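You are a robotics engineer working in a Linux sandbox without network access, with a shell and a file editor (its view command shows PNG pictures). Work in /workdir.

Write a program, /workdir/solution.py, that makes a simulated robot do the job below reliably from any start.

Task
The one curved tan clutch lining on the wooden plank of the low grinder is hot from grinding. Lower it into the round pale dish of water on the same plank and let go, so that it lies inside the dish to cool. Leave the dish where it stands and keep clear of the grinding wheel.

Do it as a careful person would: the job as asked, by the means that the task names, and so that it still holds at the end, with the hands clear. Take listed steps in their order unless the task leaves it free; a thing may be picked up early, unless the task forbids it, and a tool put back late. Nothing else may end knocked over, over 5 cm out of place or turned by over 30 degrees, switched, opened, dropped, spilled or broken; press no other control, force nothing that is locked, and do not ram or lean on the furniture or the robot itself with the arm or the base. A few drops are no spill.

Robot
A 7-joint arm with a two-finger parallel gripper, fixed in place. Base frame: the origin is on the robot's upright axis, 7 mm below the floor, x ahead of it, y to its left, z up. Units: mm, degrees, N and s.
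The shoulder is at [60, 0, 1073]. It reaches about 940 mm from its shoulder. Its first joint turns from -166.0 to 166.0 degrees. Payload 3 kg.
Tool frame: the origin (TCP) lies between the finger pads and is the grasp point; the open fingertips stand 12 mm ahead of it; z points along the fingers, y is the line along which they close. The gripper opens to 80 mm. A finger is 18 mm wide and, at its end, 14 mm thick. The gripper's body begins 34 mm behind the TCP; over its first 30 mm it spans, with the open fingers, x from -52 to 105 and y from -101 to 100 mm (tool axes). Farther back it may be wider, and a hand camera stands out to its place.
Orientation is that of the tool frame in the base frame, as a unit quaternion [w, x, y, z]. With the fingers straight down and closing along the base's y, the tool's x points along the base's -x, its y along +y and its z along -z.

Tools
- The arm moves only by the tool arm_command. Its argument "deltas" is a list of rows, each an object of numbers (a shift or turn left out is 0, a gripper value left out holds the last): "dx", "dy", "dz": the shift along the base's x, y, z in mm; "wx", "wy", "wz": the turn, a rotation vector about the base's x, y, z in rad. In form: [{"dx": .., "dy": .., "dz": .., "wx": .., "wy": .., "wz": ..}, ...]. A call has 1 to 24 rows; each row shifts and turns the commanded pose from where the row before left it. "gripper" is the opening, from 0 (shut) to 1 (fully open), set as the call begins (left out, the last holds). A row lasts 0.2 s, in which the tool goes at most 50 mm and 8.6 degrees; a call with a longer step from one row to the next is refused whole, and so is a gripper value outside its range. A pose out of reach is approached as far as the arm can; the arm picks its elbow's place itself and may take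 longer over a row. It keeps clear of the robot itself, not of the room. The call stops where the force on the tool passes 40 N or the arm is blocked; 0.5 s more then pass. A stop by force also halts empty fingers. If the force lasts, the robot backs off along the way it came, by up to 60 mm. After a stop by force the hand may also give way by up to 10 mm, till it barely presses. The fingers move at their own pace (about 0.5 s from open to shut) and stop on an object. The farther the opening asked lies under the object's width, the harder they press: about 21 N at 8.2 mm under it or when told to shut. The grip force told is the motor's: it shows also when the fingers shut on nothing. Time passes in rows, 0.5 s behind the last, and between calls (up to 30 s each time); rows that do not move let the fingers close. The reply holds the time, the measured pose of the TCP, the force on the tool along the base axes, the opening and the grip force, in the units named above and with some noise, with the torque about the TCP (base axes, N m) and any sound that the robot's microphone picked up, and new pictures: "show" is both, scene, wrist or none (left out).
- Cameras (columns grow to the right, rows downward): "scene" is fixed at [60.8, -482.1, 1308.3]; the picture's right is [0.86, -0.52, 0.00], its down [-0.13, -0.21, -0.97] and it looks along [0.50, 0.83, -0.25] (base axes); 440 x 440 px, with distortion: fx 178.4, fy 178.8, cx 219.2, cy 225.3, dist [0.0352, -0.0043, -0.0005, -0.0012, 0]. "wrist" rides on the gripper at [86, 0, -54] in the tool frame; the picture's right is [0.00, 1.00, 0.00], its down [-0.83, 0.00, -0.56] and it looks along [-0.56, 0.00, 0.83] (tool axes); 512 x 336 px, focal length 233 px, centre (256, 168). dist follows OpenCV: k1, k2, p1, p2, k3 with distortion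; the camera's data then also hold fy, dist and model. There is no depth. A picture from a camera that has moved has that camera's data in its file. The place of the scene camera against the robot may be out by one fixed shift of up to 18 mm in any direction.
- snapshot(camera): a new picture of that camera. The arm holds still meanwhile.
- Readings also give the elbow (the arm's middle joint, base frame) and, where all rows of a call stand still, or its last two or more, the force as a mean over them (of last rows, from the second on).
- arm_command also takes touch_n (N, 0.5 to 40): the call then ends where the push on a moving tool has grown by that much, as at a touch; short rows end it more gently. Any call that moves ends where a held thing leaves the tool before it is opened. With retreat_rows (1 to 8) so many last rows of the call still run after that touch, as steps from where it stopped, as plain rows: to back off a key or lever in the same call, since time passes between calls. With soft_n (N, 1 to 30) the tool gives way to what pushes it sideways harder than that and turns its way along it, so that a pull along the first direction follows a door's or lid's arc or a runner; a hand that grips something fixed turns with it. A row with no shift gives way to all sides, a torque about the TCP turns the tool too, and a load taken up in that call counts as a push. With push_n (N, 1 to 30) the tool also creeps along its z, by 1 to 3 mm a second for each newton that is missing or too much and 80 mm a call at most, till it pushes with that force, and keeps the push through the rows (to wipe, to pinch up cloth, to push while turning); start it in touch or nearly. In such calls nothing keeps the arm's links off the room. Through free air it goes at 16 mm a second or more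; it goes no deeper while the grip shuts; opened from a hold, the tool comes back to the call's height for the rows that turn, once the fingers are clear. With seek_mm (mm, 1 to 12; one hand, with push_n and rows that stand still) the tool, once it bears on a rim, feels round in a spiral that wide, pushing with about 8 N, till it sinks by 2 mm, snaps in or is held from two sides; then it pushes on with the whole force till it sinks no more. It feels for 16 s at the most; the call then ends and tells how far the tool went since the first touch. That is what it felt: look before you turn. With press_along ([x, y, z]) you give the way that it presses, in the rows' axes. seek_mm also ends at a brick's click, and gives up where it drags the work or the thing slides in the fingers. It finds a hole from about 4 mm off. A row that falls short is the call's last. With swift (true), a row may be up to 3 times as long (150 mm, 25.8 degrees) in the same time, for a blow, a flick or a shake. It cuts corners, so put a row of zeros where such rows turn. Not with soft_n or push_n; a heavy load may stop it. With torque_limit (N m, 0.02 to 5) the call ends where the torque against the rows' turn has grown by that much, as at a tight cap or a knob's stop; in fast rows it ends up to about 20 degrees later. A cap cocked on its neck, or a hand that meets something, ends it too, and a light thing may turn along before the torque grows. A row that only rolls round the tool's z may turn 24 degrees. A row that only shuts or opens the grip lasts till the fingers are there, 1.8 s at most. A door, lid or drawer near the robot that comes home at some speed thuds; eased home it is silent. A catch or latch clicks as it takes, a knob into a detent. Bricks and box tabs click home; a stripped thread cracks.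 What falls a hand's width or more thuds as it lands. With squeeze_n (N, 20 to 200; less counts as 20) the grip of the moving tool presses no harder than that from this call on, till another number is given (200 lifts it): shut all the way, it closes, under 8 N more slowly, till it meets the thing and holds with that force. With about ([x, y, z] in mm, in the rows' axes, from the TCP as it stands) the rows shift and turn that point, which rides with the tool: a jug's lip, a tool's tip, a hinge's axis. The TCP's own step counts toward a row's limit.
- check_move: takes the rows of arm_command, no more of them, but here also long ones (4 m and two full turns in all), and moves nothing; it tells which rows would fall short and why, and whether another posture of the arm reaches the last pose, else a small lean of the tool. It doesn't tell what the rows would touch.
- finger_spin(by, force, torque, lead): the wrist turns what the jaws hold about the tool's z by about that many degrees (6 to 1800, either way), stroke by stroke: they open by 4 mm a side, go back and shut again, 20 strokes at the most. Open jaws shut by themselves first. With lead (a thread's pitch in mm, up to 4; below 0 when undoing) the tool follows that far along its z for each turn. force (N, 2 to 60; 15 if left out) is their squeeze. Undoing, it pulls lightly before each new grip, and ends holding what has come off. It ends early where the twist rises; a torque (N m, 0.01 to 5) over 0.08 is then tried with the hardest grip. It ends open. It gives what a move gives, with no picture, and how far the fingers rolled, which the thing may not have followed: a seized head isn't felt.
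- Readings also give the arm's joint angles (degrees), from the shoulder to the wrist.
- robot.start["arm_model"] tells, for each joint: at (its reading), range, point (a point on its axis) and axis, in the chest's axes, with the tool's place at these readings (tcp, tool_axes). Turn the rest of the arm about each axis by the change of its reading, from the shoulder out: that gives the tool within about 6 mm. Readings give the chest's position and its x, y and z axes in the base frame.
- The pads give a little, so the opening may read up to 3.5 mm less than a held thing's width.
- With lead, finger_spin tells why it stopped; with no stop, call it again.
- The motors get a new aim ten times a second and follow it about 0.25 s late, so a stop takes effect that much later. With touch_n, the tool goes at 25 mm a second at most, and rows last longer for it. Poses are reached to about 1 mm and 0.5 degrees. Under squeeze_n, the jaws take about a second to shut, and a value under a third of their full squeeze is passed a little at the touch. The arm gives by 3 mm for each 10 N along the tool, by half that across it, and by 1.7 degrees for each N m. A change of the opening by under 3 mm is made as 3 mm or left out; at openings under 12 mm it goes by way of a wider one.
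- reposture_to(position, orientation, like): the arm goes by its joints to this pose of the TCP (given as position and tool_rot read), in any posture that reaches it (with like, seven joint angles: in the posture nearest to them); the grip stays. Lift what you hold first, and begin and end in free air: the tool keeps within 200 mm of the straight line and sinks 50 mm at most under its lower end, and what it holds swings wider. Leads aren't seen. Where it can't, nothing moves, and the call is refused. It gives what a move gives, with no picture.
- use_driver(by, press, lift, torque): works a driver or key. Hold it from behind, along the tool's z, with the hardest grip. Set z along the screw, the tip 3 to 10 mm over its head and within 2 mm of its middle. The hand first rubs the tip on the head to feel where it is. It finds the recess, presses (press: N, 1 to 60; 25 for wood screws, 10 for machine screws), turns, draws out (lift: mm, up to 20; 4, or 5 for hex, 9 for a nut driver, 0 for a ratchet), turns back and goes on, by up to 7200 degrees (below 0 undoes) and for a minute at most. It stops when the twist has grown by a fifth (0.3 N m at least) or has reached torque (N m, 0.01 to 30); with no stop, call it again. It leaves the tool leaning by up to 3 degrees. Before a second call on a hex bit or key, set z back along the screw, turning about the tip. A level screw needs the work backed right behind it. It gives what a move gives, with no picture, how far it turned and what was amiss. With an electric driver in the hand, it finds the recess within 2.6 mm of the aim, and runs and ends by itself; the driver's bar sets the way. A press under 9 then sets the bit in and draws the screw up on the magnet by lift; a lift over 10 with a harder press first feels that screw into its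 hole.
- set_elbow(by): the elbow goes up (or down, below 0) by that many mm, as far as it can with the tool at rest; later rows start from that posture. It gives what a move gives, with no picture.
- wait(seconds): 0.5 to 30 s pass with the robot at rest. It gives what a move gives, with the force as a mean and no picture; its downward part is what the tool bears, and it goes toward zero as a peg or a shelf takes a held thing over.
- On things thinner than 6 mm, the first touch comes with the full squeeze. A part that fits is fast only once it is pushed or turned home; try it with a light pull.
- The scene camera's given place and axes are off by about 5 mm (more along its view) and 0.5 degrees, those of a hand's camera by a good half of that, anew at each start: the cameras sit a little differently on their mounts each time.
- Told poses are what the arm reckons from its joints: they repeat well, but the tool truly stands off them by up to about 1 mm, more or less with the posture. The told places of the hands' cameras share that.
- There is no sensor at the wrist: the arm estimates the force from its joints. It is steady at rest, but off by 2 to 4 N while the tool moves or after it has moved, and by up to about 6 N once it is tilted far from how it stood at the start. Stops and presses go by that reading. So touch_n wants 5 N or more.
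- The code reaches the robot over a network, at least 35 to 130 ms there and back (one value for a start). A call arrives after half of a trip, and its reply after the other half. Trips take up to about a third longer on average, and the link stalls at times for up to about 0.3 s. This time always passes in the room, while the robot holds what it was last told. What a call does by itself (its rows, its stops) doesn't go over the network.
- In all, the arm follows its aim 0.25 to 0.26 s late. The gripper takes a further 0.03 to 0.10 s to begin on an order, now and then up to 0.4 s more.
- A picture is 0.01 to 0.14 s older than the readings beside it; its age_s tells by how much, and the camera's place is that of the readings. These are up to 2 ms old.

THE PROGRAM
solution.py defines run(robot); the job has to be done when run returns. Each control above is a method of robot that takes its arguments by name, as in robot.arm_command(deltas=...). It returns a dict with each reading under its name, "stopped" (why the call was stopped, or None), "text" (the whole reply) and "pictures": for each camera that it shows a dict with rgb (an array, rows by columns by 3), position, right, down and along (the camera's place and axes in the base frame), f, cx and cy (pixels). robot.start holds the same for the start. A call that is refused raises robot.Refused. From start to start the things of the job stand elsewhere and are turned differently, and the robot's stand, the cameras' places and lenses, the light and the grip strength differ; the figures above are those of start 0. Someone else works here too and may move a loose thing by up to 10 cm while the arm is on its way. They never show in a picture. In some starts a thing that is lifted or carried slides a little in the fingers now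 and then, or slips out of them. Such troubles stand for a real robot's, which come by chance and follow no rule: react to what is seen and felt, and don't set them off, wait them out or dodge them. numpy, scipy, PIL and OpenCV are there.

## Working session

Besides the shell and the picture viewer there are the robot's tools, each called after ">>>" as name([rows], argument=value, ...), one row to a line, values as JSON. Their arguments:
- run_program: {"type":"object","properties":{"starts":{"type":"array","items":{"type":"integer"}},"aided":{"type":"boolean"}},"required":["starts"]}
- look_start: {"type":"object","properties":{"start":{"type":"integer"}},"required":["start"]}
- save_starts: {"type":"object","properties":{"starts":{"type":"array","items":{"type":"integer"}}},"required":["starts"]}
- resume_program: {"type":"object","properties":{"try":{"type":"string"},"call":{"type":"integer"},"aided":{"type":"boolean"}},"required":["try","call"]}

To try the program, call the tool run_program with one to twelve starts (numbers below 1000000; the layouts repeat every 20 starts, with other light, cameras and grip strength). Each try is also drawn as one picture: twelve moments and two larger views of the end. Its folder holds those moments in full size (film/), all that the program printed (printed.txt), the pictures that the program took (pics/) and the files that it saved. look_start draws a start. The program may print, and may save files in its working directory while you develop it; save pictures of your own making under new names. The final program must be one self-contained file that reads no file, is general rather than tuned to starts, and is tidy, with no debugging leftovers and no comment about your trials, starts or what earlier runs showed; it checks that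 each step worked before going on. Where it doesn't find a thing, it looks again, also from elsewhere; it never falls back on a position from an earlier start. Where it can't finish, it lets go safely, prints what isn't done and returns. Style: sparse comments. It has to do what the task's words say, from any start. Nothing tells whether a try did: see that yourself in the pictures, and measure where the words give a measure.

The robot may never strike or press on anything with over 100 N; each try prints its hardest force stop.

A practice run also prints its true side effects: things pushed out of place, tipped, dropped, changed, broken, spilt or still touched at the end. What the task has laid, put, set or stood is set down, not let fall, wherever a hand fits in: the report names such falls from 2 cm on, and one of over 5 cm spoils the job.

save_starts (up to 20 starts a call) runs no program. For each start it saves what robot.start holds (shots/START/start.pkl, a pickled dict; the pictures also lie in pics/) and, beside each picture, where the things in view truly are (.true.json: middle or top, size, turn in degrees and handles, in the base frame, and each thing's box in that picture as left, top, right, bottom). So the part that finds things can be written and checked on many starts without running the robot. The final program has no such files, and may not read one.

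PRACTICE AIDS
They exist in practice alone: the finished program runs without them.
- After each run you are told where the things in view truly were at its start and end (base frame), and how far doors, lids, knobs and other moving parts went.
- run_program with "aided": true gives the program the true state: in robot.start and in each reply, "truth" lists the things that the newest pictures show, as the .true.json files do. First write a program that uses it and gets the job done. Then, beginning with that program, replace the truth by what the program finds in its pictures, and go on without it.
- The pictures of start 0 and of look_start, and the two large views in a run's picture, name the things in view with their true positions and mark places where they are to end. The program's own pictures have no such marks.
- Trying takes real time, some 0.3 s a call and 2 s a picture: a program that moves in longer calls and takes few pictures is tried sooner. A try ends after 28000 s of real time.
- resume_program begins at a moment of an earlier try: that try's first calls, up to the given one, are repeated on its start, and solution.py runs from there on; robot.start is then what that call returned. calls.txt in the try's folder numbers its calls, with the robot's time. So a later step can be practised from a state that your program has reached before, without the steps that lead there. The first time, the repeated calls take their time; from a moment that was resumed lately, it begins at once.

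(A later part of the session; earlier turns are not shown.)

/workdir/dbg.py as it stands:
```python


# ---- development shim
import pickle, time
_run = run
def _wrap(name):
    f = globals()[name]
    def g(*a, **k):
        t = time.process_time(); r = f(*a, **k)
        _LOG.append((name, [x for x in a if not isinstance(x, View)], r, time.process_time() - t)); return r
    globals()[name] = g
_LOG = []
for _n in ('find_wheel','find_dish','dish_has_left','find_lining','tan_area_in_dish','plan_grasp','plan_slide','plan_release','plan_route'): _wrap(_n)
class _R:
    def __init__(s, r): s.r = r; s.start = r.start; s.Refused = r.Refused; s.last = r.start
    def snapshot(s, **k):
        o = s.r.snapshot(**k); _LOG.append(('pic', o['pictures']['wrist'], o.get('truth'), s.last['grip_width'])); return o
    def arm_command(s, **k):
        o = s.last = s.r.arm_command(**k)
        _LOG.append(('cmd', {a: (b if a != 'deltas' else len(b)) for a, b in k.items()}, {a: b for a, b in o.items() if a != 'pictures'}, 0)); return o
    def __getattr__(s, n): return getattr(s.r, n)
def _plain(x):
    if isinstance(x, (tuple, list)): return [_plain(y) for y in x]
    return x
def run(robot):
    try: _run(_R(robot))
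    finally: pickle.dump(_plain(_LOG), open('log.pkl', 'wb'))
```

```bash
cd /workdir && wc -l main.py dbg.py show.py && cat main.py
```

```text
  861 main.py
   27 dbg.py
   24 show.py
  912 total
"""Pick the hot clutch lining off the grinder's plank and lay it in the dish of water."""
from collections import namedtuple

import cv2
import numpy as np
from scipy import ndimage
from scipy.optimize import differential_evolution, least_squares
from scipy.spatial.transform import Rotation

UP = np.array([0.0, 0.0, 1.0])
DOWNWARD = np.diag([-1.0, 1.0, -1.0])

# Shapes in mm. Plank coordinates: along the axle from the wheel's face, to the left, up from the plank.
WHEEL_R, LABEL_R, AXLE_HEIGHT = 100.0, 50.6, 125.3
GRINDER_PARTS = ((19, -30, 0), (40, -9, 90), (WHEEL_R, 0, 24), (135, 85, 400))  # radius, from, to
PLANK_FROM, PLANK_TO = np.array([-180.0, -90.0]), np.array([70.0, 172.0])
DISH_R, DISH_FOOT_R, DISH_FLOOR_R, DISH_HEIGHT, DISH_FLOOR = 82.4, 72.0, 64.0, 50.5, 4.0
LINING_LENGTH, LINING_WIDTH, LINING_HEIGHT, LINING_BOW = 62.0, 20.0, 12.5, 10.0

# The hand, in the tool frame.
FULL_OPENING, FINGERTIP = 80.0, 12.0
CAMERA_AT = np.array([84.8, 0.4, -54.2])
CAMERA_AXES = np.array([[0.0, 1.0, 0.0], [-0.8268, 0.0, -0.5625], [-0.5625, 0.0, 0.8268]])
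PAD_SEAMS = np.array([[[10.3, 47.5, 5.7], [10.3, 47.5, -5.8]], [[8.6, 46.5, -7.3], [-5.4, 46.5, -7.3]]])
SHOULDER = np.array([60.0, 0.0, 1073.0])
WRIST_BEHIND, WRIST_ASIDE, WRIST_REACH = 207.0, 88.0, 712.0

# Gaps between the hand and the grinder, the dish and the plank: the least allowed and the wished.
GRASP_GAPS = np.array([[14.0, 3.5, 6.0], [30.0, 7.5, 12.0]])
SLIDE_GAPS = np.array([[6.0, 3.0, 1.0], [30.0, 18.0, 12.0]])
RELEASE_GAPS = np.array([[10.0, -200.0, 6.0], [30.0, -100.0, 12.0]])
ROUTE_GAPS = np.array([22.0, 12.0, 12.0])
RIM_GAP, LIFT = 3.5, 70.0

Pose = namedtuple("Pose", "position rotation")
Lining = namedtuple("Lining", "middle heading score")
Plan = namedtuple("Plan", "pose hover opening pull")


class Setback(Exception):
    """A step did not work."""


# ---------------------------------------------------------------- geometry

def turn(axis, angle):
    return Rotation.from_euler(axis, angle).as_matrix()


def tool_rotations(yaw, roll, pitch):
    return Rotation.from_euler("ZXY", np.stack([yaw, roll, pitch], axis=-1)).as_matrix() @ DOWNWARD


def wrap(angle, period=2 * np.pi):
    return (angle + period / 2) % period - period / 2


def length(v):
    return np.linalg.norm(v, axis=-1)


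def ring(count):
    a = np.linspace(0, 2 * np.pi, count, endpoint=False)
    return np.stack([np.cos(a), np.sin(a), np.zeros(count)], axis=-1)


def grid(*axes):
    return np.stack(np.meshgrid(*axes, indexing="ij"), axis=-1).reshape(-1, len(axes)).astype(float)


def from_plank(wheel, points):
    """Plank coordinates to the base frame; wheel is the middle of its face and the axle's heading."""
    return wheel[:3] - AXLE_HEIGHT * UP + np.asarray(points, float) @ turn("z", wheel[3]).T


def to_plank(wheel, points):
    return (points - wheel[:3] + AXLE_HEIGHT * UP) @ turn("z", wheel[3])


def difference(start, end):
    return end.position - start.position, Rotation.from_matrix(end.rotation @ start.rotation.T).as_rotvec()


def viewpoint(eye, target):
    """The tool's pose that puts the hand camera at eye, looking at target."""
    sight = target - eye
    pitch = np.arctan2(length(sight[:2]), -sight[2]) - np.arccos(CAMERA_AXES[2, 2])
    rotation = tool_rotations(np.arctan2(sight[1], sight[0]), 0.0, -pitch)
    return Pose(eye - rotation @ CAMERA_AT, rotation)


def shell(boxes, spacing):
    """Points on the outside of a union of boxes, each given by its x, y and z ranges."""
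    boxes = np.array(boxes, float)
    points = np.vstack([grid(*[np.linspace(a, b, int((b - a) / spacing) + 2) for a, b in box]) for box in boxes])
    for box in boxes:
        points = points[~np.all((points > box[:, 0] + 0.01) & (points < box[:, 1] - 0.01), axis=1)]
    return points


FINGER = shell([[(-9, 9), (0, 14), (-8, FINGERTIP)], [(-11, 11), (4, 27), (-34, -16)]], 6.0)
HAND = np.vstack([
    shell([[(-18, 18), (-95, 95), (-41, -34)], [(-20, 20), (-101, 101), (-60, -38)],
           [(-52, -20), (-20, 20), (-88, -44)],
           [(71, 100), (-16, 16), (-86, -45)], [(90, 113), (-16, 16), (-80, -58)]], 6.0),
    shell([[(-21, 21), (-104, 104), (-160, -60)], [(-29, 29), (-55, 55), (-160, -60)],
           [(29, 75), (-6, 6), (-105, -68)]], 11.0),
    *[45 * ring(28) + z * UP for z in range(-116, -271, -16)]])


def fingers(opening):
    one = FINGER + np.asarray(opening)[..., None, None] * [0.0, 0.5, 0.0]
    return np.concatenate([one, one * [1, -1, 1]], axis=-2)


# ---------------------------------------------------------------- pictures

class View:
    """A picture of the hand camera with its geometry."""

    def __init__(self, picture, mount_error, opening):
        self.axes = np.array([picture["right"], picture["down"], picture["along"]], float)
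        self.origin = np.asarray(picture["position"], float) + mount_error @ self.axes
        self.focal = picture["f"]
        self.middle = np.array([picture["cx"], picture["cy"]]) - 0.5
        red, green, blue = cv2.split(cv2.GaussianBlur(np.asarray(picture["rgb"], np.float32), (0, 0), 0.8))
        self.grey = (red + green + blue) / 3
        self.light = np.log(self.grey + 15)
        self.blue = (blue - red) / (blue + red + 60)
        self.tan = np.log((0.6 * red + 0.4 * green + 15) / (blue + 15))
        self.free = np.zeros_like(self.grey)
        self.free[2:-2, 2:-2] = 1
        for finger in np.split(fingers(opening), 2):
            blank(self.free, self.project_hand(finger, mount_error))

    def pixels(self, p):
        return self.middle + self.focal * p[..., :2] / np.maximum(p[..., 2:], 5.0)

    def project(self, points):
        return self.pixels((points - self.origin) @ self.axes.T)

    def project_hand(self, points, mount_error):
        return self.pixels((points - CAMERA_AT) @ CAMERA_AXES.T - mount_error)

    def rays(self, pixels):
        return (pixels - self.middle) / self.focal @ self.axes[:2] + self.axes[2]

    def on_plane(self, pixels, point, normal):
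        rays = self.rays(pixels)
        return self.origin + rays * ((point - self.origin) @ normal / (rays @ normal))[..., None]

    def shows(self, pixels):
        return sample(self.free, pixels) > 0.99


def sample(image, pixels):
    return ndimage.map_coordinates(image, [pixels[..., 1], pixels[..., 0]], order=1, mode="nearest")


def blank(mask, pixels):
    cv2.fillConvexPoly(mask, cv2.convexHull(pixels.round().astype(np.int32)), 0)


def find_mount_error(picture):
    """How far the camera sits off its told place, from the seams of the open fingers' pads."""
    error = np.zeros(3)
    view = View(picture, error, FULL_OPENING)
    image = np.sqrt(view.grey)
    for reach, count in ((12.0, 33), (1.5, 21)):
        trials = error + grid(*[np.linspace(-reach, reach, count)] * 3)
        score = np.zeros(len(trials))
        for side in (1, -1):
            outward = np.array([1.5 * side, 0.0])
            for seam in PAD_SEAMS * [1, side, 1]:
                pixels = view.project_hand(np.linspace(*seam, 12), trials[:, None])
                rise = sample(image, pixels + outward) - sample(image, pixels - outward)
                score += np.sqrt(np.maximum(rise, 0)).sum(axis=1)
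        error = trials[score.argmax()]
    return error


def trace_edge(view, image, outline, reach, least):
    """Near a closed outline, find where the image falls off most steeply outward."""
    pixels = view.project(outline)
    along = np.roll(pixels, -1, axis=0) - np.roll(pixels, 1, axis=0)
    normals = along[:, ::-1] * [1, -1] / (length(along)[:, None] + 1e-9)
    normals *= np.sign(np.sum(normals * (pixels - pixels.mean(axis=0))))
    steps = np.arange(-reach - 1, reach + 1.01, 0.25)
    lines = pixels[:, None] + steps[:, None] * normals[:, None]
    profile = sample(image, lines)
    fall = profile[:, :-8] - profile[:, 8:]
    found = pixels + steps[4:-4][fall.argmax(axis=1)][:, None] * normals
    good = view.shows(lines[:, 0]) & view.shows(lines[:, -1]) & (fall.max(axis=1) > least)
    return found, normals, good


def fit_outline(views, channel, outline, guess, spread, reaches, least):
    """Fit outline(params) to edges; gives the params and the share of the outline that lies on one."""
    guess = params = np.array(guess, float)
    for reach in reaches:
        traces = [trace_edge(v, getattr(v, channel), outline(params), reach, least) for v in views]

        def misses(p):
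            return np.concatenate([np.sum((v.project(outline(p)) - found) * normals, axis=1)[good]
                                   for v, (found, normals, good) in zip(views, traces)])

        params = least_squares(lambda p: np.r_[misses(p), (p - guess) / spread], params,
                               loss="cauchy", f_scale=max(0.6, reach / 5), x_scale=spread).x
    return params, np.sum(np.abs(misses(params)) < reach / 2) / (len(views) * len(outline(params)))


# ---------------------------------------------------------------- finding the wheel

def wheel_circle(wheel, radius=LABEL_R):
    return wheel[:3] + radius * ring(72)[:, [2, 0, 1]] @ turn("z", wheel[3]).T


def fit_wheel(views, wheel, reaches):
    return fit_outline(views, "blue", wheel_circle, wheel, [50, 50, 50, 0.5], reaches, 0.05)


def wheel_likeness(view, wheel):
    def on_face(image, radius):
        return sample(image, view.project(wheel_circle(wheel, radius)))

    label = on_face(view.blue, 0.9 * LABEL_R)
    beside = np.maximum(on_face(view.blue, 0.55 * LABEL_R), on_face(view.blue, 1.25 * LABEL_R))
    even = np.abs(on_face(view.light, 0.65 * WHEEL_R) - on_face(view.light, 0.85 * WHEEL_R)) < 0.25
    pale = on_face(view.light, 0.7 * WHEEL_R) > on_face(view.light, 0.9 * LABEL_R) - 0.1
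    return np.mean((label - beside > 0.1) & even & pale)


def blue_rings(view):
    """The hulls of the hollow blue patches in a picture."""
    for level in (0.12, 0.2, 0.28):
        mask = (view.blue - np.median(view.blue) > level).astype(np.uint8)
        count, labels = cv2.connectedComponents(cv2.dilate(mask, np.ones((7, 7), np.uint8)))
        for index in range(1, count):
            pixels = np.argwhere((labels == index) & (mask > 0))[:, ::-1]
            if len(pixels) >= 40:
                hull = cv2.convexHull(pixels.astype(np.float32))[:, 0]
                if len(pixels) < 0.7 * cv2.contourArea(hull):
                    yield hull


def find_wheel(view):
    """Find the wheel by the blue ring on its face, or give None."""
    def off_ring(wheel, hull):
        return length(view.on_plane(hull, wheel[:3], turn("z", wheel[3])[:, 0]) - wheel[:3]) - LABEL_R

    best, best_likeness = None, 0.45
    for hull in blue_rings(view):
        centre, radius = cv2.minEnclosingCircle(hull)
        if not 10 < radius < 80:
            continue
        ray = view.rays(np.array(centre))
        middle = view.origin + ray * view.focal * LABEL_R / radius
        for heading in np.arctan2(ray[1], ray[0]) + np.array([-0.6, 0.0, 0.6]):
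            wheel = least_squares(off_ring, np.r_[middle, heading], args=(hull,), loss="soft_l1",
                                  x_scale=[20, 20, 20, 0.2], max_nfev=30).x
            wheel, share = fit_wheel([view], wheel, (4, 3))
            likeness = wheel_likeness(view, wheel) * min(1.0, share + 0.2)
            if likeness > best_likeness:
                best, best_likeness = wheel, likeness
    return best


# ---------------------------------------------------------------- finding the dish

def dish_rim(dish):
    return dish + DISH_R * ring(90)


def rim_in_view(view, dish):
    return view.shows(view.project(dish_rim(dish))).mean()


def fit_dish(view, dish):
    reach = max(3.0, 2.0 * view.focal / length(dish - view.origin))
    return fit_outline([view], "grey", dish_rim, dish, [10, 10, 0.1], (2 * reach, reach, reach), 4.0)


def find_dish(view, wheel):
    """The middle of the dish's rim, or None."""
    middles = from_plank(wheel, grid(*map(np.arange, PLANK_FROM - 30, PLANK_TO + 30, (3, 3)), [DISH_HEIGHT]))
    inner, outer = (view.project(middles[:, None] + r * ring(40)) for r in (DISH_R - 4, DISH_R + 3))
    fall = np.clip(sample(view.light, inner) - sample(view.light, outer), -0.1, 0.4)
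    score = np.mean(fall * view.shows(outer), axis=1)
    best, best_share = None, 0.6
    for _ in range(3):
        middle = middles[score.argmax()]
        if score.max() < 0.12:
            break
        score[length(middles - middle) < 12] = -1
        dish, share = fit_dish(view, middle)
        if share > best_share:
            best, best_share = dish, share
    return best


def dish_has_left(view, dish):
    seen = rim_in_view(view, dish)
    if seen < 0.3:
        return False
    fitted, share = fit_dish(view, dish)
    return share < 0.55 * seen or length(fitted - dish) > 5


# ---------------------------------------------------------------- finding the lining

def lining_top(along):
    return LINING_HEIGHT - LINING_BOW * (2 * along / LINING_LENGTH) ** 2


def lining_points(places, along, across):
    """Points of the lining's top for each place (x, y, height of its feet, heading)."""
    places = places[..., None, :]
    cos, sin = np.cos(places[..., 3]), np.sin(places[..., 3])
    parts = np.broadcast_arrays(along * cos - across * sin, along * sin + across * cos, lining_top(along))
    return places[..., :3] + np.stack(parts, axis=-1)


def lining_border(margin):
    end, side = LINING_LENGTH / 2, LINING_WIDTH / 2
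    return np.vstack([grid(np.linspace(4 - end, end - 4, 12), [-side - margin, side + margin]),
                      grid([-end - margin, end + margin], np.linspace(3 - side, side - 3, 6))]).T


def strip_responses(image, headings, spacing):
    """How well a strip of the lining's size stands out at each heading and point of a plan view."""
    span = np.arange(-40, 41, spacing)
    offsets = grid(span, span).reshape(len(span), len(span), 2)
    responses = []
    for heading in headings:
        beyond = np.max(np.abs(offsets @ turn("z", heading)[:2, :2]) - [LINING_LENGTH / 2, LINING_WIDTH / 2], axis=-1)
        core, band = beyond < 0, (beyond > 1) & (beyond < 8)
        responses.append(cv2.filter2D(image, -1, core / core.sum() - band / band.sum()))
    return np.array(responses)


def find_lining(view, wheel, dish, least_score=0.5):
    """The tan arch on the plank, or None."""
    clear = view.free.copy()
    blank(clear, view.project(np.vstack([dish_rim(dish), dish - DISH_HEIGHT * UP + DISH_FOOT_R * ring(40)])))
    blank(clear, view.project(wheel_circle(wheel, WHEEL_R)))

    us, vs = map(np.arange, PLANK_FROM - 36, PLANK_TO + 36, (2, 2))
    spots = grid(us, vs, [0.0]).reshape(len(us), len(vs), 3)
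    pixels = view.project(from_plank(wheel, spots + 0.7 * LINING_HEIGHT * UP))
    seen = sample(clear, pixels) > 0.99
    inside = np.all((spots[..., :2] > PLANK_FROM) & (spots[..., :2] < PLANK_TO), axis=-1)
    if np.sum(seen & inside) < 100:
        return None
    tan, light = (image - np.percentile(sample(image, pixels)[seen & inside], 30) for image in (view.tan, view.light))
< truncated lines 360-535 >
...st(*found[:2])[0]):
            continue
        pull = plan_pull(lining, hand_points(*found[:3]), wheel, dish)
        if pull is not None:
            position, rotation, opening, lift = (part[0] for part in found)
            return Plan(Pose(position, rotation), Pose(position + lift, rotation), opening, pull)
    return None


def plan_release(held, hold, wheel, dish):
    """The held lining as deep in the dish as the hand's body, which is wider than the rim, allows."""
    offsets = np.arange(-28, 29, 7)
    yaw, pitch, x, y = grid(np.radians(np.arange(-90, 91, 15)), np.radians(np.arange(-30, 31, 5)), offsets, offsets).T
    rotations = tool_rotations(wheel[3] + yaw, 0 * yaw, pitch)
    load = held @ np.swapaxes(rotations, 1, 2)
    positions = np.stack([x, y, 0 * x], axis=-1) - load.mean(axis=1) * [1, 1, 0]
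    outmost = length((load + positions[:, None])[..., :2]).max(axis=1)
    fits = outmost < DISH_FLOOR_R - 3
    rotations, load, positions, outmost = rotations[fits], load[fits], positions[fits], outmost[fits]

    underside = HAND[HAND[:, 2] > -46] @ np.swapaxes(rotations, 1, 2) + positions[:, None]
    over_rim = np.abs(length(underside[..., :2]) - DISH_R) < 12
    on_rim = RIM_GAP - np.where(over_rim, underside[..., 2], np.inf).min(axis=1)
    on_floor = DISH_FLOOR - DISH_HEIGHT - load[..., 2].min(axis=1)
    positions[:, 2] = np.maximum(on_rim, on_floor)
    above_floor = positions[:, 2] + load[..., 2].mean(axis=1) + DISH_HEIGHT - DISH_FLOOR
    positions += dish

    swing = Rotation.from_matrix(rotations @ hold.rotation.T).magnitude()
    costs = above_floor / 3 + ((outmost - LINING_LENGTH / 2) / 18) ** 2 + 0.3 * swing + posture_cost(positions, rotations)
    opening = LINING_WIDTH + 14
    lifts = np.broadcast_to(LIFT * UP, positions.shape)
    best = cheapest(costs, positions, rotations, np.full(len(costs), opening), lifts, wheel, dish, RELEASE_GAPS)
    if best is None:
        return None
    pose = Pose(positions[best], rotations[best])
    return Plan(pose, Pose(pose.position + (LIFT - DISH_FLOOR) * UP, pose.rotation), opening, None)


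def plan_route(start, goal, opening, held, wheel, dish):
    """Poses that lead to the goal, by way of a step back from the wheel where that is needed."""
    def least_gaps(poses):
        positions, rotations = [], []
        for a, b in zip(poses, poses[1:]):
            shift, spin = difference(a, b)
            parts = np.linspace(0, 1, int(max(length(shift) / 12, length(spin) / 0.1)) + 2)[:, None]
            positions.append(a.position + parts * shift)
            rotations.append(Rotation.from_rotvec(parts * spin).as_matrix() @ a.rotation)
        points = hand_points(np.vstack(positions), np.vstack(rotations), opening, held)
        return gaps(points, wheel, dish).min(axis=0)

    wanted = np.min([ROUTE_GAPS, least_gaps([start, start]), least_gaps([goal, goal])], axis=0) - 2
    facing = turn("z", wheel[3])
    routes = []
    for back, rise in ((0, 0), (15, 0), (15, 20), (35, 0), (35, 25), (60, 25), (100, 50), (150, 100)):
        aside = facing @ [-back, 0, rise]
        first, last = Pose(start.position + aside, start.rotation), Pose(goal.position + aside, goal.rotation)
        route = [first, last, goal] if back else [goal]
        if length(difference(start, goal)[1]) > np.radians(115):
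            route.insert(len(route) // 2, Pose((first.position + last.position) / 2, facing @ DOWNWARD))
        lack = np.max(wanted - least_gaps([start] + route))
        if lack <= 0:
            return route
        routes.append((lack, route))
    return min(routes, key=lambda entry: entry[0])[1]


# ---------------------------------------------------------------- the arm

class Arm:
    def __init__(self, robot):
        self.robot = robot
        self.reading = robot.start
        if self.opening < FULL_OPENING - 1:
            self.grip(FULL_OPENING)
        self.mount_error = find_mount_error(self.picture())

    @property
    def pose(self):
        rotation = Rotation.from_quat(np.roll(self.reading["tool_rot"], -1)).as_matrix()
        return Pose(np.array(self.reading["position"], float), rotation)

    @property
    def opening(self):
        return self.reading["grip_width"]

    @property
    def holding(self):
        return self.opening > 1.5 and self.reading["grasp_force"] > 5

    def rows(self, poses, step):
        rows = []
        for start, end in zip([self.pose, *poses], poses):
            shift, spin = difference(start, end)
            count = int(max(length(shift) / step, length(spin) / 0.14)) + 1
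            rows += [dict(zip(("dx", "dy", "dz", "wx", "wy", "wz"), (np.r_[shift, spin] / count).tolist()))] * count
        return rows

    def move(self, *poses, step=40.0, **options):
        """Go through the poses; True if nothing stopped the arm."""
        rows = self.rows(poses, step)
        for first in range(0, len(rows), 24):
            self.reading = self.robot.arm_command(deltas=rows[first:first + 24], **options)
            if self.reading["stopped"]:
                return False
        return True

    def shift(self, by, **options):
        return self.move(Pose(self.pose.position + by, self.pose.rotation), **options)

    def miss(self, pose):
        return length(self.pose.position - pose.position)

    def feel_toward(self, pose):
        """Go to a pose, slowly over the last stretch, and stop at a touch."""
        way = pose.position - self.pose.position
        near = Pose(pose.position - way * min(1.0, 8 / length(way)), pose.rotation)
        return self.move(near, step=5.0, touch_n=7) and self.move(pose, step=1.0, touch_n=5)

    def grip(self, opening):
        self.reading = self.robot.arm_command(deltas=[{}, {}], gripper=float(opening / FULL_OPENING))

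    def picture(self):
        return self.robot.snapshot(camera="wrist")["pictures"]["wrist"]

    def look(self):
        return View(self.picture(), self.mount_error, self.opening)


# ---------------------------------------------------------------- the job

class Job:
    # Places of the camera and of what it looks at, in plank coordinates.
    LOOKOUTS = (((-220, -120, 290), (-60, 10, 50)), ((-190, -90, 190), (-90, -10, 15)),
                ((-250, 100, 300), (-60, 40, 50)), ((-120, -190, 220), (-50, 0, 10)),
                ((-230, 10, 210), (-100, 30, 15)), ((-170, 210, 280), (-60, 90, 10)))

    def __init__(self, robot):
        self.arm = Arm(robot)
        self.wheel = self.dish = self.grasp = self.held = self.way_out = None

    def lookout(self, index):
        return viewpoint(*from_plank(self.wheel, self.LOOKOUTS[index]))

    def find_grinder(self):
        """Sweep the reach of the arm from above, then fix the wheel from two more sides."""
        position, rotation = self.arm.pose
        route = [Pose(np.r_[position[:2], max(position[2], 880.0)], rotation)]
        for distance, heading in ((380, 0), (380, 30), (380, -30), (380, -60), (380, -90),
                                  (480, -45), (480, -15), (480, 15), (480, 45), (380, 60), (380, 90)):
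            facing = turn("z", np.radians(heading))
            if not self.arm.move(*route, viewpoint(facing @ [distance, 0, 930], facing @ [distance + 380, 0, 650])):
                raise Setback("the arm was stopped while looking for the grinder")
            route = []
            views = [self.arm.look()]
            self.wheel = find_wheel(views[0])
            if self.wheel is None or length(self.wheel[:3] - SHOULDER) > 1050:
                continue
            for index in (2, 0):
                self.arm.move(self.lookout(index))
                views.append(self.arm.look())
                self.wheel, share = fit_wheel(views, self.wheel, (12, 6, 3))
                if share < 0.6:
                    break
            else:
                return
        self.wheel = None
        raise Setback("the grinder was not found")

    def travel(self, goal):
        if self.dish is None:
            route = [goal]
        else:
            route = plan_route(self.arm.pose, goal, self.arm.opening, self.held, self.wheel, self.dish)
        arrived = self.arm.move(*route, step=35.0 if self.held is None else 20.0)
        self.check_hold()
        if not arrived or self.arm.miss(goal) > 6 or length(difference(self.arm.pose, goal)[1]) > 0.04:
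            raise Setback("the arm did not get to where it was sent")

    def check_hold(self):
        if self.held is not None and not self.arm.holding:
            self.held = None
            raise Setback("the lining slipped out of the fingers")

    def back_out(self):
        if self.way_out is not None:
            for _ in range(2):
                if self.arm.move(self.way_out, step=15.0):
                    break
            self.way_out = None

    def views_of_dish(self):
        """Views from one lookout after the other, each with the dish found anew."""
        for index in range(len(self.LOOKOUTS)):
            if self.arm.miss(self.lookout(index)) > 25:
                self.travel(self.lookout(index))
            view = self.arm.look()
            dish = find_dish(view, self.wheel)
            if dish is not None:
                self.dish = dish
            elif self.dish is None or dish_has_left(view, self.dish):
                continue
            yield view

    def locate_lining(self):
        """The lining on the plank, or None if it lies in the dish."""
        for view in self.views_of_dish():
            lining = find_lining(view, self.wheel, self.dish)
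            if lining is not None or lining_in_dish(view, self.dish):
                return lining
        raise Setback("the dish was not found" if self.dish is None else "the lining was not found")

    def approach(self, lining):
        """Hover over the lining and check that it and the dish are still there; gives the plan."""
        for _ in range(4):
            plan = plan_grasp(lining, self.wheel, self.dish) or plan_slide(lining, self.wheel, self.dish)
            if plan is None:
                raise Setback("there is no room for the hand at the lining")
            self.travel(plan.hover)
            self.arm.grip(plan.opening)
            view = self.arm.look()
            if dish_has_left(view, self.dish):
                raise Setback("the dish is no longer where it was seen")
            seen = find_lining(view, self.wheel, self.dish)
            if seen is None:
                raise Setback("the lining is no longer where it was seen")
            shift = seen.middle - lining.middle
            if length(shift) < 4 and abs(wrap(seen.heading - lining.heading, np.pi)) < 0.09:
                return plan._replace(pose=Pose(plan.pose.position + shift, plan.pose.rotation))
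            lining = seen
        raise Setback("the lining did not keep its place")

    def slide(self, plan):
        self.way_out = plan.hover
        missed = self.arm.feel_toward(Pose(plan.pose.position - 5 * UP, plan.pose.rotation))
        if missed or self.arm.miss(plan.pose) > 9:
            raise Setback("the fingertips did not land on the lining")
        self.arm.shift(plan.pull, step=4.0, push_n=6, press_along=[0, 0, -1])
        self.way_out = Pose(self.arm.pose.position + plan.hover.position - plan.pose.position, plan.pose.rotation)
        self.arm.shift(6 * UP)
        self.back_out()

    def pick(self, plan):
        self.way_out = plan.hover
        self.arm.feel_toward(plan.pose)
        if self.arm.miss(plan.pose) > 3:
            raise Setback("the hand met something on its way down to the lining")
        self.arm.grip(0.0)
        if not self.arm.holding or self.arm.opening > LINING_WIDTH + 5:
            self.arm.grip(plan.opening)
            raise Setback("the fingers did not shut on the lining's sides")
        position, rotation = self.arm.pose
        place = np.r_[position[:2], self.dish[2] - DISH_HEIGHT, np.arctan2(rotation[0, 1], -rotation[1, 1])]
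        seen = find_lining(self.arm.look(), self.wheel, self.dish, 0.4)
        if seen is not None and length(seen.middle - place[:3]) < LINING_LENGTH / 2:
            place[:3] = seen.middle
        top = lining_points(place, *lining_border(0.0))
        self.grasp, self.held = plan, (np.vstack([top, top - 2.5 * UP]) - position) @ rotation
        self.back_out()
        self.check_hold()

    def lay_in_dish(self):
        plan = plan_release(self.held, self.arm.pose, self.wheel, self.dish)
        if plan is None:
            raise Setback("the hand cannot get into the dish")
        self.travel(plan.hover)
        if dish_has_left(self.arm.look(), self.dish):
            raise Setback("the dish is no longer where it was seen")
        self.way_out = plan.hover
        self.arm.feel_toward(plan.pose)
        self.check_hold()
        if self.arm.miss(plan.pose) > 12:
            raise Setback("the hand met something on its way down into the dish")
        self.arm.grip(plan.opening)
        self.held = None
        self.back_out()

    def attempt(self):
        """Take the job on from where it stands; True once the lining is seen in the dish."""
        if self.held is None:
            lining = self.locate_lining()
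            if lining is None:
                return True
            plan = self.approach(lining)
            if plan.pull is not None:
                self.slide(plan)
                return False
            self.pick(plan)
        elif next(self.views_of_dish(), None) is None:
            raise Setback("the dish was not found")
        self.lay_in_dish()
        return lining_in_dish(self.arm.look(), self.dish)

    def work(self):
        self.find_grinder()
        reason = "the lining was not seen in the dish"
        for _ in range(10):
            try:
                if self.attempt():
                    return
            except Setback as setback:
                reason = str(setback)
                print(f"Setback: {reason}.")
                self.back_out()
        raise Setback(reason)

    def withdraw(self):
        """Put back on the plank whatever is still held, and take the hand clear."""
        self.back_out()
        if self.held is not None and self.arm.holding:
            self.travel(self.grasp.hover)
            self.way_out = self.grasp.hover
            self.arm.feel_toward(self.grasp.pose)
            self.arm.grip(self.grasp.opening)
        self.held = None
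        self.back_out()
        if self.wheel is not None:
            self.travel(self.lookout(2))
        self.arm.grip(FULL_OPENING)


def run(robot):
    job = Job(robot)
    try:
        job.work()
        print("Done: the lining lies in the dish.")
    except (Setback, robot.Refused) as reason:
        print(f"Not done: the lining is not known to be in the dish ({reason}).")
    try:
        job.withdraw()
    except (Setback, robot.Refused) as reason:
        print(f"Not done: the hand is not withdrawn ({reason}).")
```

```bash
cd /workdir && cat dbg.py show.py ed.py mont.py; ls runs | tail -20
```

```text
# ---- development shim
import pickle, time
_run = run
def _wrap(name):
    f = globals()[name]
    def g(*a, **k):
        t = time.process_time(); r = f(*a, **k)
        _LOG.append((name, [x for x in a if not isinstance(x, View)], r, time.process_time() - t)); return r
    globals()[name] = g
_LOG = []
for _n in ('find_wheel','find_dish','dish_has_left','find_lining','tan_area_in_dish','plan_grasp','plan_slide','plan_release','plan_route'): _wrap(_n)
class _R:
    def __init__(s, r): s.r = r; s.start = r.start; s.Refused = r.Refused; s.last = r.start
    def snapshot(s, **k):
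        o = s.r.snapshot(**k); _LOG.append(('pic', o['pictures']['wrist'], o.get('truth'), s.last['grip_width'])); return o
    def arm_command(s, **k):
        o = s.last = s.r.arm_command(**k)
        _LOG.append(('cmd', {a: (b if a != 'deltas' else len(b)) for a, b in k.items()}, {a: b for a, b in o.items() if a != 'pictures'}, 0)); return o
    def __getattr__(s, n): return getattr(s.r, n)
def _plain(x):
    if isinstance(x, (tuple, list)): return [_plain(y) for y in x]
    return x
def run(robot):
    try: _run(_R(robot))
    finally: pickle.dump(_plain(_LOG), open('log.pkl', 'wb'))
import sys,pickle,glob
from main import *
np.set_printoptions(precision=1,suppress=True,linewidth=200)
def ang(w,R): return Rotation.from_matrix(turn('z',-w[3])@np.array(R)@DOWNWARD).as_euler('ZXY',degrees=True).round()
verb=len(sys.argv)>2
for f in sorted(glob.glob(sys.argv[1]+'/log.pkl')):
    log=pickle.load(open(f,'rb'));o=[]
    w=([e[1][0] for e in log if e[0]=='find_dish']+[np.zeros(4)])[0]
    for n,a,r,t in log:
        if n=='cmd':
            if verb: o.append(f"\n  t{r['time']} {a} {to_plank(w,np.array(r['position']))} F{r['contact_force']} g{r['grip_width']} {(r['stopped'] or '')[:90]}")
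            elif r['stopped']: o.append(f"STOP@{to_plank(w,np.array(r['position']))[2]:.1f}")
            elif a.get('gripper')==0: o.append(f"g{r['grip_width']}")
        elif n=='find_lining': o.append('L-' if r is None else f"L({to_plank(w,r[0])[0]:.0f},{to_plank(w,r[0])[1]:.0f},{np.degrees(wrap(r[1]-w[3],np.pi)):.0f}|{r[2]:.2f}{'' if len(r)<4 else ' '+str(r[3])})")
        elif n=='find_dish': o.append('D-' if r is None else f"D({to_plank(w,r)[0]:.0f},{to_plank(w,r)[1]:.0f})")
        elif n=='dish_has_left' and r: o.append('LEFT')
        elif n=='tan_area_in_dish': o.append(f'A{r}')
        elif n=='find_wheel' and r is None: o.append('W-')
        elif n=='plan_route' and len(r)>1: o.append(f'via{length(r[0][0]-a[0][0]):.0f}')
        elif n in('plan_grasp','plan_slide','plan_release'):
            if r is None: o.append(f'{n[5:]}-None {t:.0f}s');continue
            g=gaps(hand_points(r[0][0][None],r[0][1][None],r[2]),w,a[-1])
            o.append(f"{n[5:8]}{tuple(int(x) for x in ang(w,r[0][1]))} z{to_plank(w,r[0][0])[2]:.1f} w{g[0,0]:.0f}"+(f" d{g[0,1]:.0f}" if n!='plan_release' else '')+(f' {t:.0f}s' if t>1.5 else ''))
    print(f.split('/')[1][4:],' '.join(o))
import re
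class Ed:
    def __enter__(s): s.t=open('main.py').read();return s
    def __exit__(s,e,*a):
        if e is None: open('main.py','w').write(s.t);open('solution.py','w').write(s.t+open('dbg.py').read())
    def sub(s,a,b):
        assert s.t.count(a)==1,(s.t.count(a),a);s.t=s.t.replace(a,b)
    def fn(s,name,new,indent=''):
        m=re.search(r'^%sdef %s\(.*?(?=\n+(?:%s|)[^\s])'%(indent,name,indent),s.t,re.S|re.M);assert m,name
        s.t=s.t[:m.start()]+new.strip('\n')+s.t[m.end():]
import cv2,numpy as np,sys,glob
def mont(ims,cols,out,labels=None):
    h=max(i.shape[0] for i in ims);w=max(i.shape[1] for i in ims)
    ims=[cv2.copyMakeBorder(i,0,h-i.shape[0],0,w-i.shape[1],0) for i in ims]
    if labels:
        for i,l in zip(ims,labels): cv2.putText(i,str(l),(3,16),0,.55,(0,255,255),2)
    while len(ims)%cols: ims.append(ims[0]*0)
    cv2.imwrite(out,np.vstack([np.hstack(ims[i:i+cols]) for i in range(0,len(ims),cols)]))
if __name__=='__main__':
    fs=sys.argv[2:]
    mont([cv2.imread(f) for f in fs],int(sys.argv[1]),'m0.png',[f.split('/')[1][-8:]+' '+f.split('/')[-1][:3] for f in fs])
005_start14
005_start16
005_start17
005_start19
005_start22
005_start25
005_start27
005_start29
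005_start32
005_start7
005_start8
007_start11
007_start17
007_start2
007_start24
007_start31
007_start4
008_start1
008_start21
008_start41
```

```bash
cd /workdir && sed -n 356,540p main.py
```

```text
    def likeness(places, margin):
        inner, outer = (view.project(lining_points(places, *lining_border(m))) for m in (-margin, margin))
        step = sample(tan, inner) - sample(tan, outer) + 0.5 * np.maximum(sample(light, inner) - sample(light, outer), 0)
        value = sample(tanned, inner) * np.tanh(step / 0.35)
        return np.where(sample(clear, inner) * sample(clear, outer) > 0.99, value, 0.15).mean(axis=-1)

    headings = np.arange(18) * np.pi / 18
    plan_view = sample(tanned * np.clip(light + 0.3, 0, 1), pixels) * seen
    responses = strip_responses(plan_view.astype(np.float32), headings, 2) * inside
    found = []
    for _ in range(4):
        k, i, j = np.unravel_index(responses.argmax(), responses.shape)
        responses[:, length(spots - spots[i, j]) < 16] = -1
        place = np.r_[from_plank(wheel, spots[i, j]), wheel[3] + headings[k]]
        for reach, margin in ((9.0, 4.0), (3.0, 2.5), (1.2, 1.5)):
            span = np.linspace(-reach, reach, 7)
            trials = place + grid(span, span, [0.0], span / 30)
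            place = trials[likeness(trials, margin).argmax()]
        found.append(Lining(place[:3], place[3], float(likeness(place, 3.0))))
    best = max(found, key=lambda lining: lining.score)
    return best if best.score >= least_score else None


def tan_area_in_dish(view, dish):
    """The size in square mm of the largest tan patch in the water."""
    span = np.arange(-DISH_FLOOR_R, DISH_FLOOR_R + 1)
    spots = grid(span, span, [DISH_FLOOR + LINING_HEIGHT - DISH_HEIGHT]).reshape(len(span), len(span), 3)
    sight = view.origin - dish - spots
    at_rim = spots - sight * spots[..., 2:] / sight[..., 2:]
    pixels = view.project(dish + spots)
    seen = (length(spots[..., :2]) < DISH_FLOOR_R) & (length(at_rim) < DISH_R - 5) & view.shows(pixels)
    seen &= sample(view.grey, pixels) < 235
    if seen.sum() < 2000:
        return 0
    warm = -sample(view.blue, pixels)
    labels, count = ndimage.label(ndimage.binary_opening(seen & (warm > np.median(warm[seen]) + 0.06), iterations=2))
    return int(np.bincount(labels.ravel())[1:].max()) if count else 0


def lining_in_dish(view, dish):
    return 0.15 < tan_area_in_dish(view, dish) / (LINING_LENGTH * LINING_WIDTH) < 1.8


# ---------------------------------------------------------------- planning

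def cylinder_gap(radial, axial, radius, low, high):
    side, end = radial - radius, np.maximum(low - axial, axial - high)
    return np.where((side > 0) & (end > 0), np.sqrt(side ** 2 + end ** 2), np.maximum(side, end)).min(axis=-1)


def gaps(points, wheel, dish):
    """The least distances of the hand's points to the grinder, the dish and (without the fingers) the plank."""
    u, v, h = np.moveaxis(to_plank(wheel, points), -1, 0).astype(np.float32, order="C")
    radial = np.sqrt(v ** 2 + (h - AXLE_HEIGHT) ** 2)
    to_grinder = np.min([cylinder_gap(radial, u, *part) for part in GRINDER_PARTS], axis=0)
    dish_u, dish_v, _ = to_plank(wheel, dish).tolist()
    radius = DISH_FOOT_R + np.clip(h / DISH_HEIGHT, 0, 1) * (DISH_R - DISH_FOOT_R)
    to_dish = cylinder_gap(np.sqrt((u - dish_u) ** 2 + (v - dish_v) ** 2), h, radius, -np.inf, DISH_HEIGHT)
    beyond_edge = np.maximum(float(PLANK_FROM[0]) - u, float(PLANK_FROM[1]) - v)
    to_wood = cylinder_gap(beyond_edge[..., :len(HAND)], h[..., :len(HAND)], 0, -np.inf, 0)
    return np.stack([to_grinder, to_dish, to_wood], axis=-1)


def crowding(found, limits):
    """0 where all gaps are as wished, over 1 where one is under the least allowed."""
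    least, wished = limits
    return np.maximum((wished - found) / (wished - least), 0)


def hand_points(positions, rotations, openings, held=None):
    parts = [HAND, fingers(openings)] + ([] if held is None else [held])
    return np.concatenate([part @ np.swapaxes(rotations, 1, 2) for part in parts], axis=1) + positions[:, None]


def posture_cost(positions, rotations):
    """Grows as the arm nears full stretch; infinite out of reach or past the last joint's range."""
    axis = rotations[:, :, 2]
    back = SHOULDER - positions + WRIST_BEHIND * axis
    axial = np.sum(back * axis, axis=1)
    stretch = np.hypot(axial, length(back - axial[:, None] * axis) - WRIST_ASIDE)
    swing = wrap(np.arctan2(-rotations[:, 0, 1], rotations[:, 1, 1]) - np.arctan2(-back[:, 1], -back[:, 0]))
    possible = (stretch < WRIST_REACH) & (swing > np.radians(-105)) & (swing < np.radians(130))
    return np.where(possible, (np.maximum(stretch - WRIST_REACH + 14, 0) / 9) ** 2, np.inf)


def cheapest(costs, positions, rotations, openings, lifts, wheel, dish, limits):
    """The index of the best pose that keeps its gaps all along its lift, or None."""
    best, best_cost = None, np.inf
    order = np.argsort(costs)
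    for first in range(0, len(order), 32):
        batch = order[first:first + 32]
        if costs[batch[0]] >= best_cost:
            break
        points, total = hand_points(positions[batch], rotations[batch], openings[batch]), costs[batch]
        for part in (0.0, 0.25, 0.6, 1.0):
            tight = crowding(gaps(points + part * lifts[batch, None], wheel, dish), limits)
            total = np.maximum(total, costs[batch] + np.where(tight > 1, np.inf, 3 * tight ** 2).sum(axis=1))
            keep = total < best_cost
            batch, points, total = batch[keep], points[keep], total[keep]
        if len(batch):
            best, best_cost = batch[total.argmin()], total.min()
    return best


def plan_grasp(lining, wheel, dish):
    """A pinch across the lining; jaws set askew turn it straight as they shut."""
    flip, skew, pitch, roll, along, tip = grid(
        [0, np.pi], np.radians(np.arange(-45, 46, 7.5)), np.radians(np.arange(-35, 36, 7)),
        np.radians(np.arange(-9, 10, 3)), [-8, 0, 8], [1.2, 2.6]).T
    yaw = lining.heading + flip + skew
    rotations = tool_rotations(yaw, roll, pitch)
    axis, slope = rotations[:, :, 2], np.abs(rotations[:, 2, :])
    skew = np.abs(skew)
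    span = (LINING_WIDTH + 18 * np.sin(skew)) / np.cos(skew)
    openings = span + 11
    tip_height = tip + 9 * slope[:, 0] + (openings / 2 + 14) * slope[:, 1]
    grip_height = LINING_HEIGHT - 3
    positions = lining.middle + along[:, None] * turn("z", lining.heading)[:, 0] + grip_height * UP
    positions += axis * ((grip_height - tip_height) / slope[:, 2] - FINGERTIP)[:, None]
    bite = lining_top(np.abs(along) + LINING_LENGTH / 2 * np.sin(skew)) - tip_height - span / 2 * slope[:, 1]

    costs = 3.5 * skew + 3 * np.abs(pitch) + 6 * np.abs(roll) + np.abs(along) / 8 + 0.5 * np.abs(wrap(yaw - wheel[3]))
    costs += np.where(bite < 5, np.inf, (np.maximum(10 - bite, 0) / 3) ** 2) + posture_cost(positions, rotations)
    lifts = -axis * LIFT / slope[:, 2:]
    best = cheapest(costs, positions, rotations, openings, lifts, wheel, dish, GRASP_GAPS)
    if best is None:
        return None
    pose = Pose(positions[best], rotations[best])
    return Plan(pose, Pose(pose.position + lifts[best], pose.rotation), openings[best], None)


def plan_pull(lining, hand, wheel, dish):
    """The shift to the roomiest spot, well on the plank, that lining and hand can slide straight to."""
    heading = lining.heading - wheel[3]
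    extent = np.abs(turn("z", heading)[:2, :2]) @ [LINING_LENGTH / 2, LINING_WIDTH / 2]
    spots = grid(*map(np.arange, PLANK_FROM + extent + 18, PLANK_TO - extent - 18, (6, 6)), [0.0])
    start, bowl = to_plank(wheel, lining.middle), to_plank(wheel, dish) * [1, 1, 0]
    passing = length(np.linspace(start, spots, 12) - bowl).min(axis=0)
    spots = spots[(passing > min(length(start - bowl) - 3, 108)) & (length(spots - start) > 15)]
    lack = np.maximum(145 + spots[:, 0], 0) ** 2 + 4 * np.maximum(145 - length(spots - bowl), 0) ** 2
    wanted = np.minimum(gaps(hand, wheel, dish) - 0.5, SLIDE_GAPS.mean(axis=0))
    for spot in spots[np.argsort(lack + 3 * length(spots - start))]:
        pull = from_plank(wheel, spot) - lining.middle
        if np.all(gaps(hand + np.linspace(0.2 * pull, pull, 5)[:, None], wheel, dish) > wanted):
            return pull
    return None


def plan_slide(lining, wheel, dish):
    """A fingertip on the lining's back, to draw it out to where the hand fits round it."""
    def poses(yaw, roll, pitch, opening, along):
        rotations = tool_rotations(wheel[3] + yaw, roll, pitch)
        lowest = -np.tanh(20 * rotations[:, 2, :]) * [9, 13, FINGERTIP]
        lowest[:, 1] = np.where(opening > 0, np.copysign(opening / 2 + 7, lowest[:, 1]) + lowest[:, 1] / 2, lowest[:, 1])
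        touches = lining_points(np.r_[lining.middle, lining.heading], along, 0.0)
        lifts = rotations[:, :, 2] * (LIFT - LINING_HEIGHT) / rotations[:, 2:, 2]
        return touches - np.einsum("nij,nj->ni", rotations, lowest), rotations, np.maximum(opening, 0), lifts

    def tightness(positions, rotations, openings, lifts, parts):
        points = hand_points(positions, rotations, openings)
        return crowding(np.min([gaps(points + part * lifts[:, None], wheel, dish) for part in parts], axis=0), SLIDE_GAPS)

    def cost(options):
        found = poses(*options)
        tight = tightness(*found, (0.0, 0.3))
        awkward = [0.5, 2.0, 1.5, 0.0, 0.06] @ np.abs(options) + np.sqrt(found[2]) / 6
        return awkward + np.minimum(posture_cost(*found[:2]), 500) + np.sum(6 * tight ** 2 + 60 * np.maximum(tight - 0.95, 0), axis=1)

    results = [differential_evolution(cost, [yaws, (-0.7, 0.7), (-1.05, 1.05), (-40, FULL_OPENING), (-21, 21)], maxiter=45,
                                      popsize=8, seed=0, polish=False, vectorized=True, updating="deferred")
               for yaws in ((-2.1, -0.6), (-0.6, 0.6), (0.6, 2.1))]
    for result in sorted(results, key=lambda result: result.fun):
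        found = poses(*result.x[:, None])
        if tightness(*found, np.linspace(0, 1, 12)).max() > 1 or np.isinf(posture_cost(*found[:2])[0]):
            continue
        pull = plan_pull(lining, hand_points(*found[:3]), wheel, dish)
        if pull is not None:
            position, rotation, opening, lift = (part[0] for part in found)
            return Plan(Pose(position, rotation), Pose(position + lift, rotation), opening, pull)
    return None


def plan_release(held, hold, wheel, dish):
    """The held lining as deep in the dish as the hand's body, which is wider than the rim, allows."""
```

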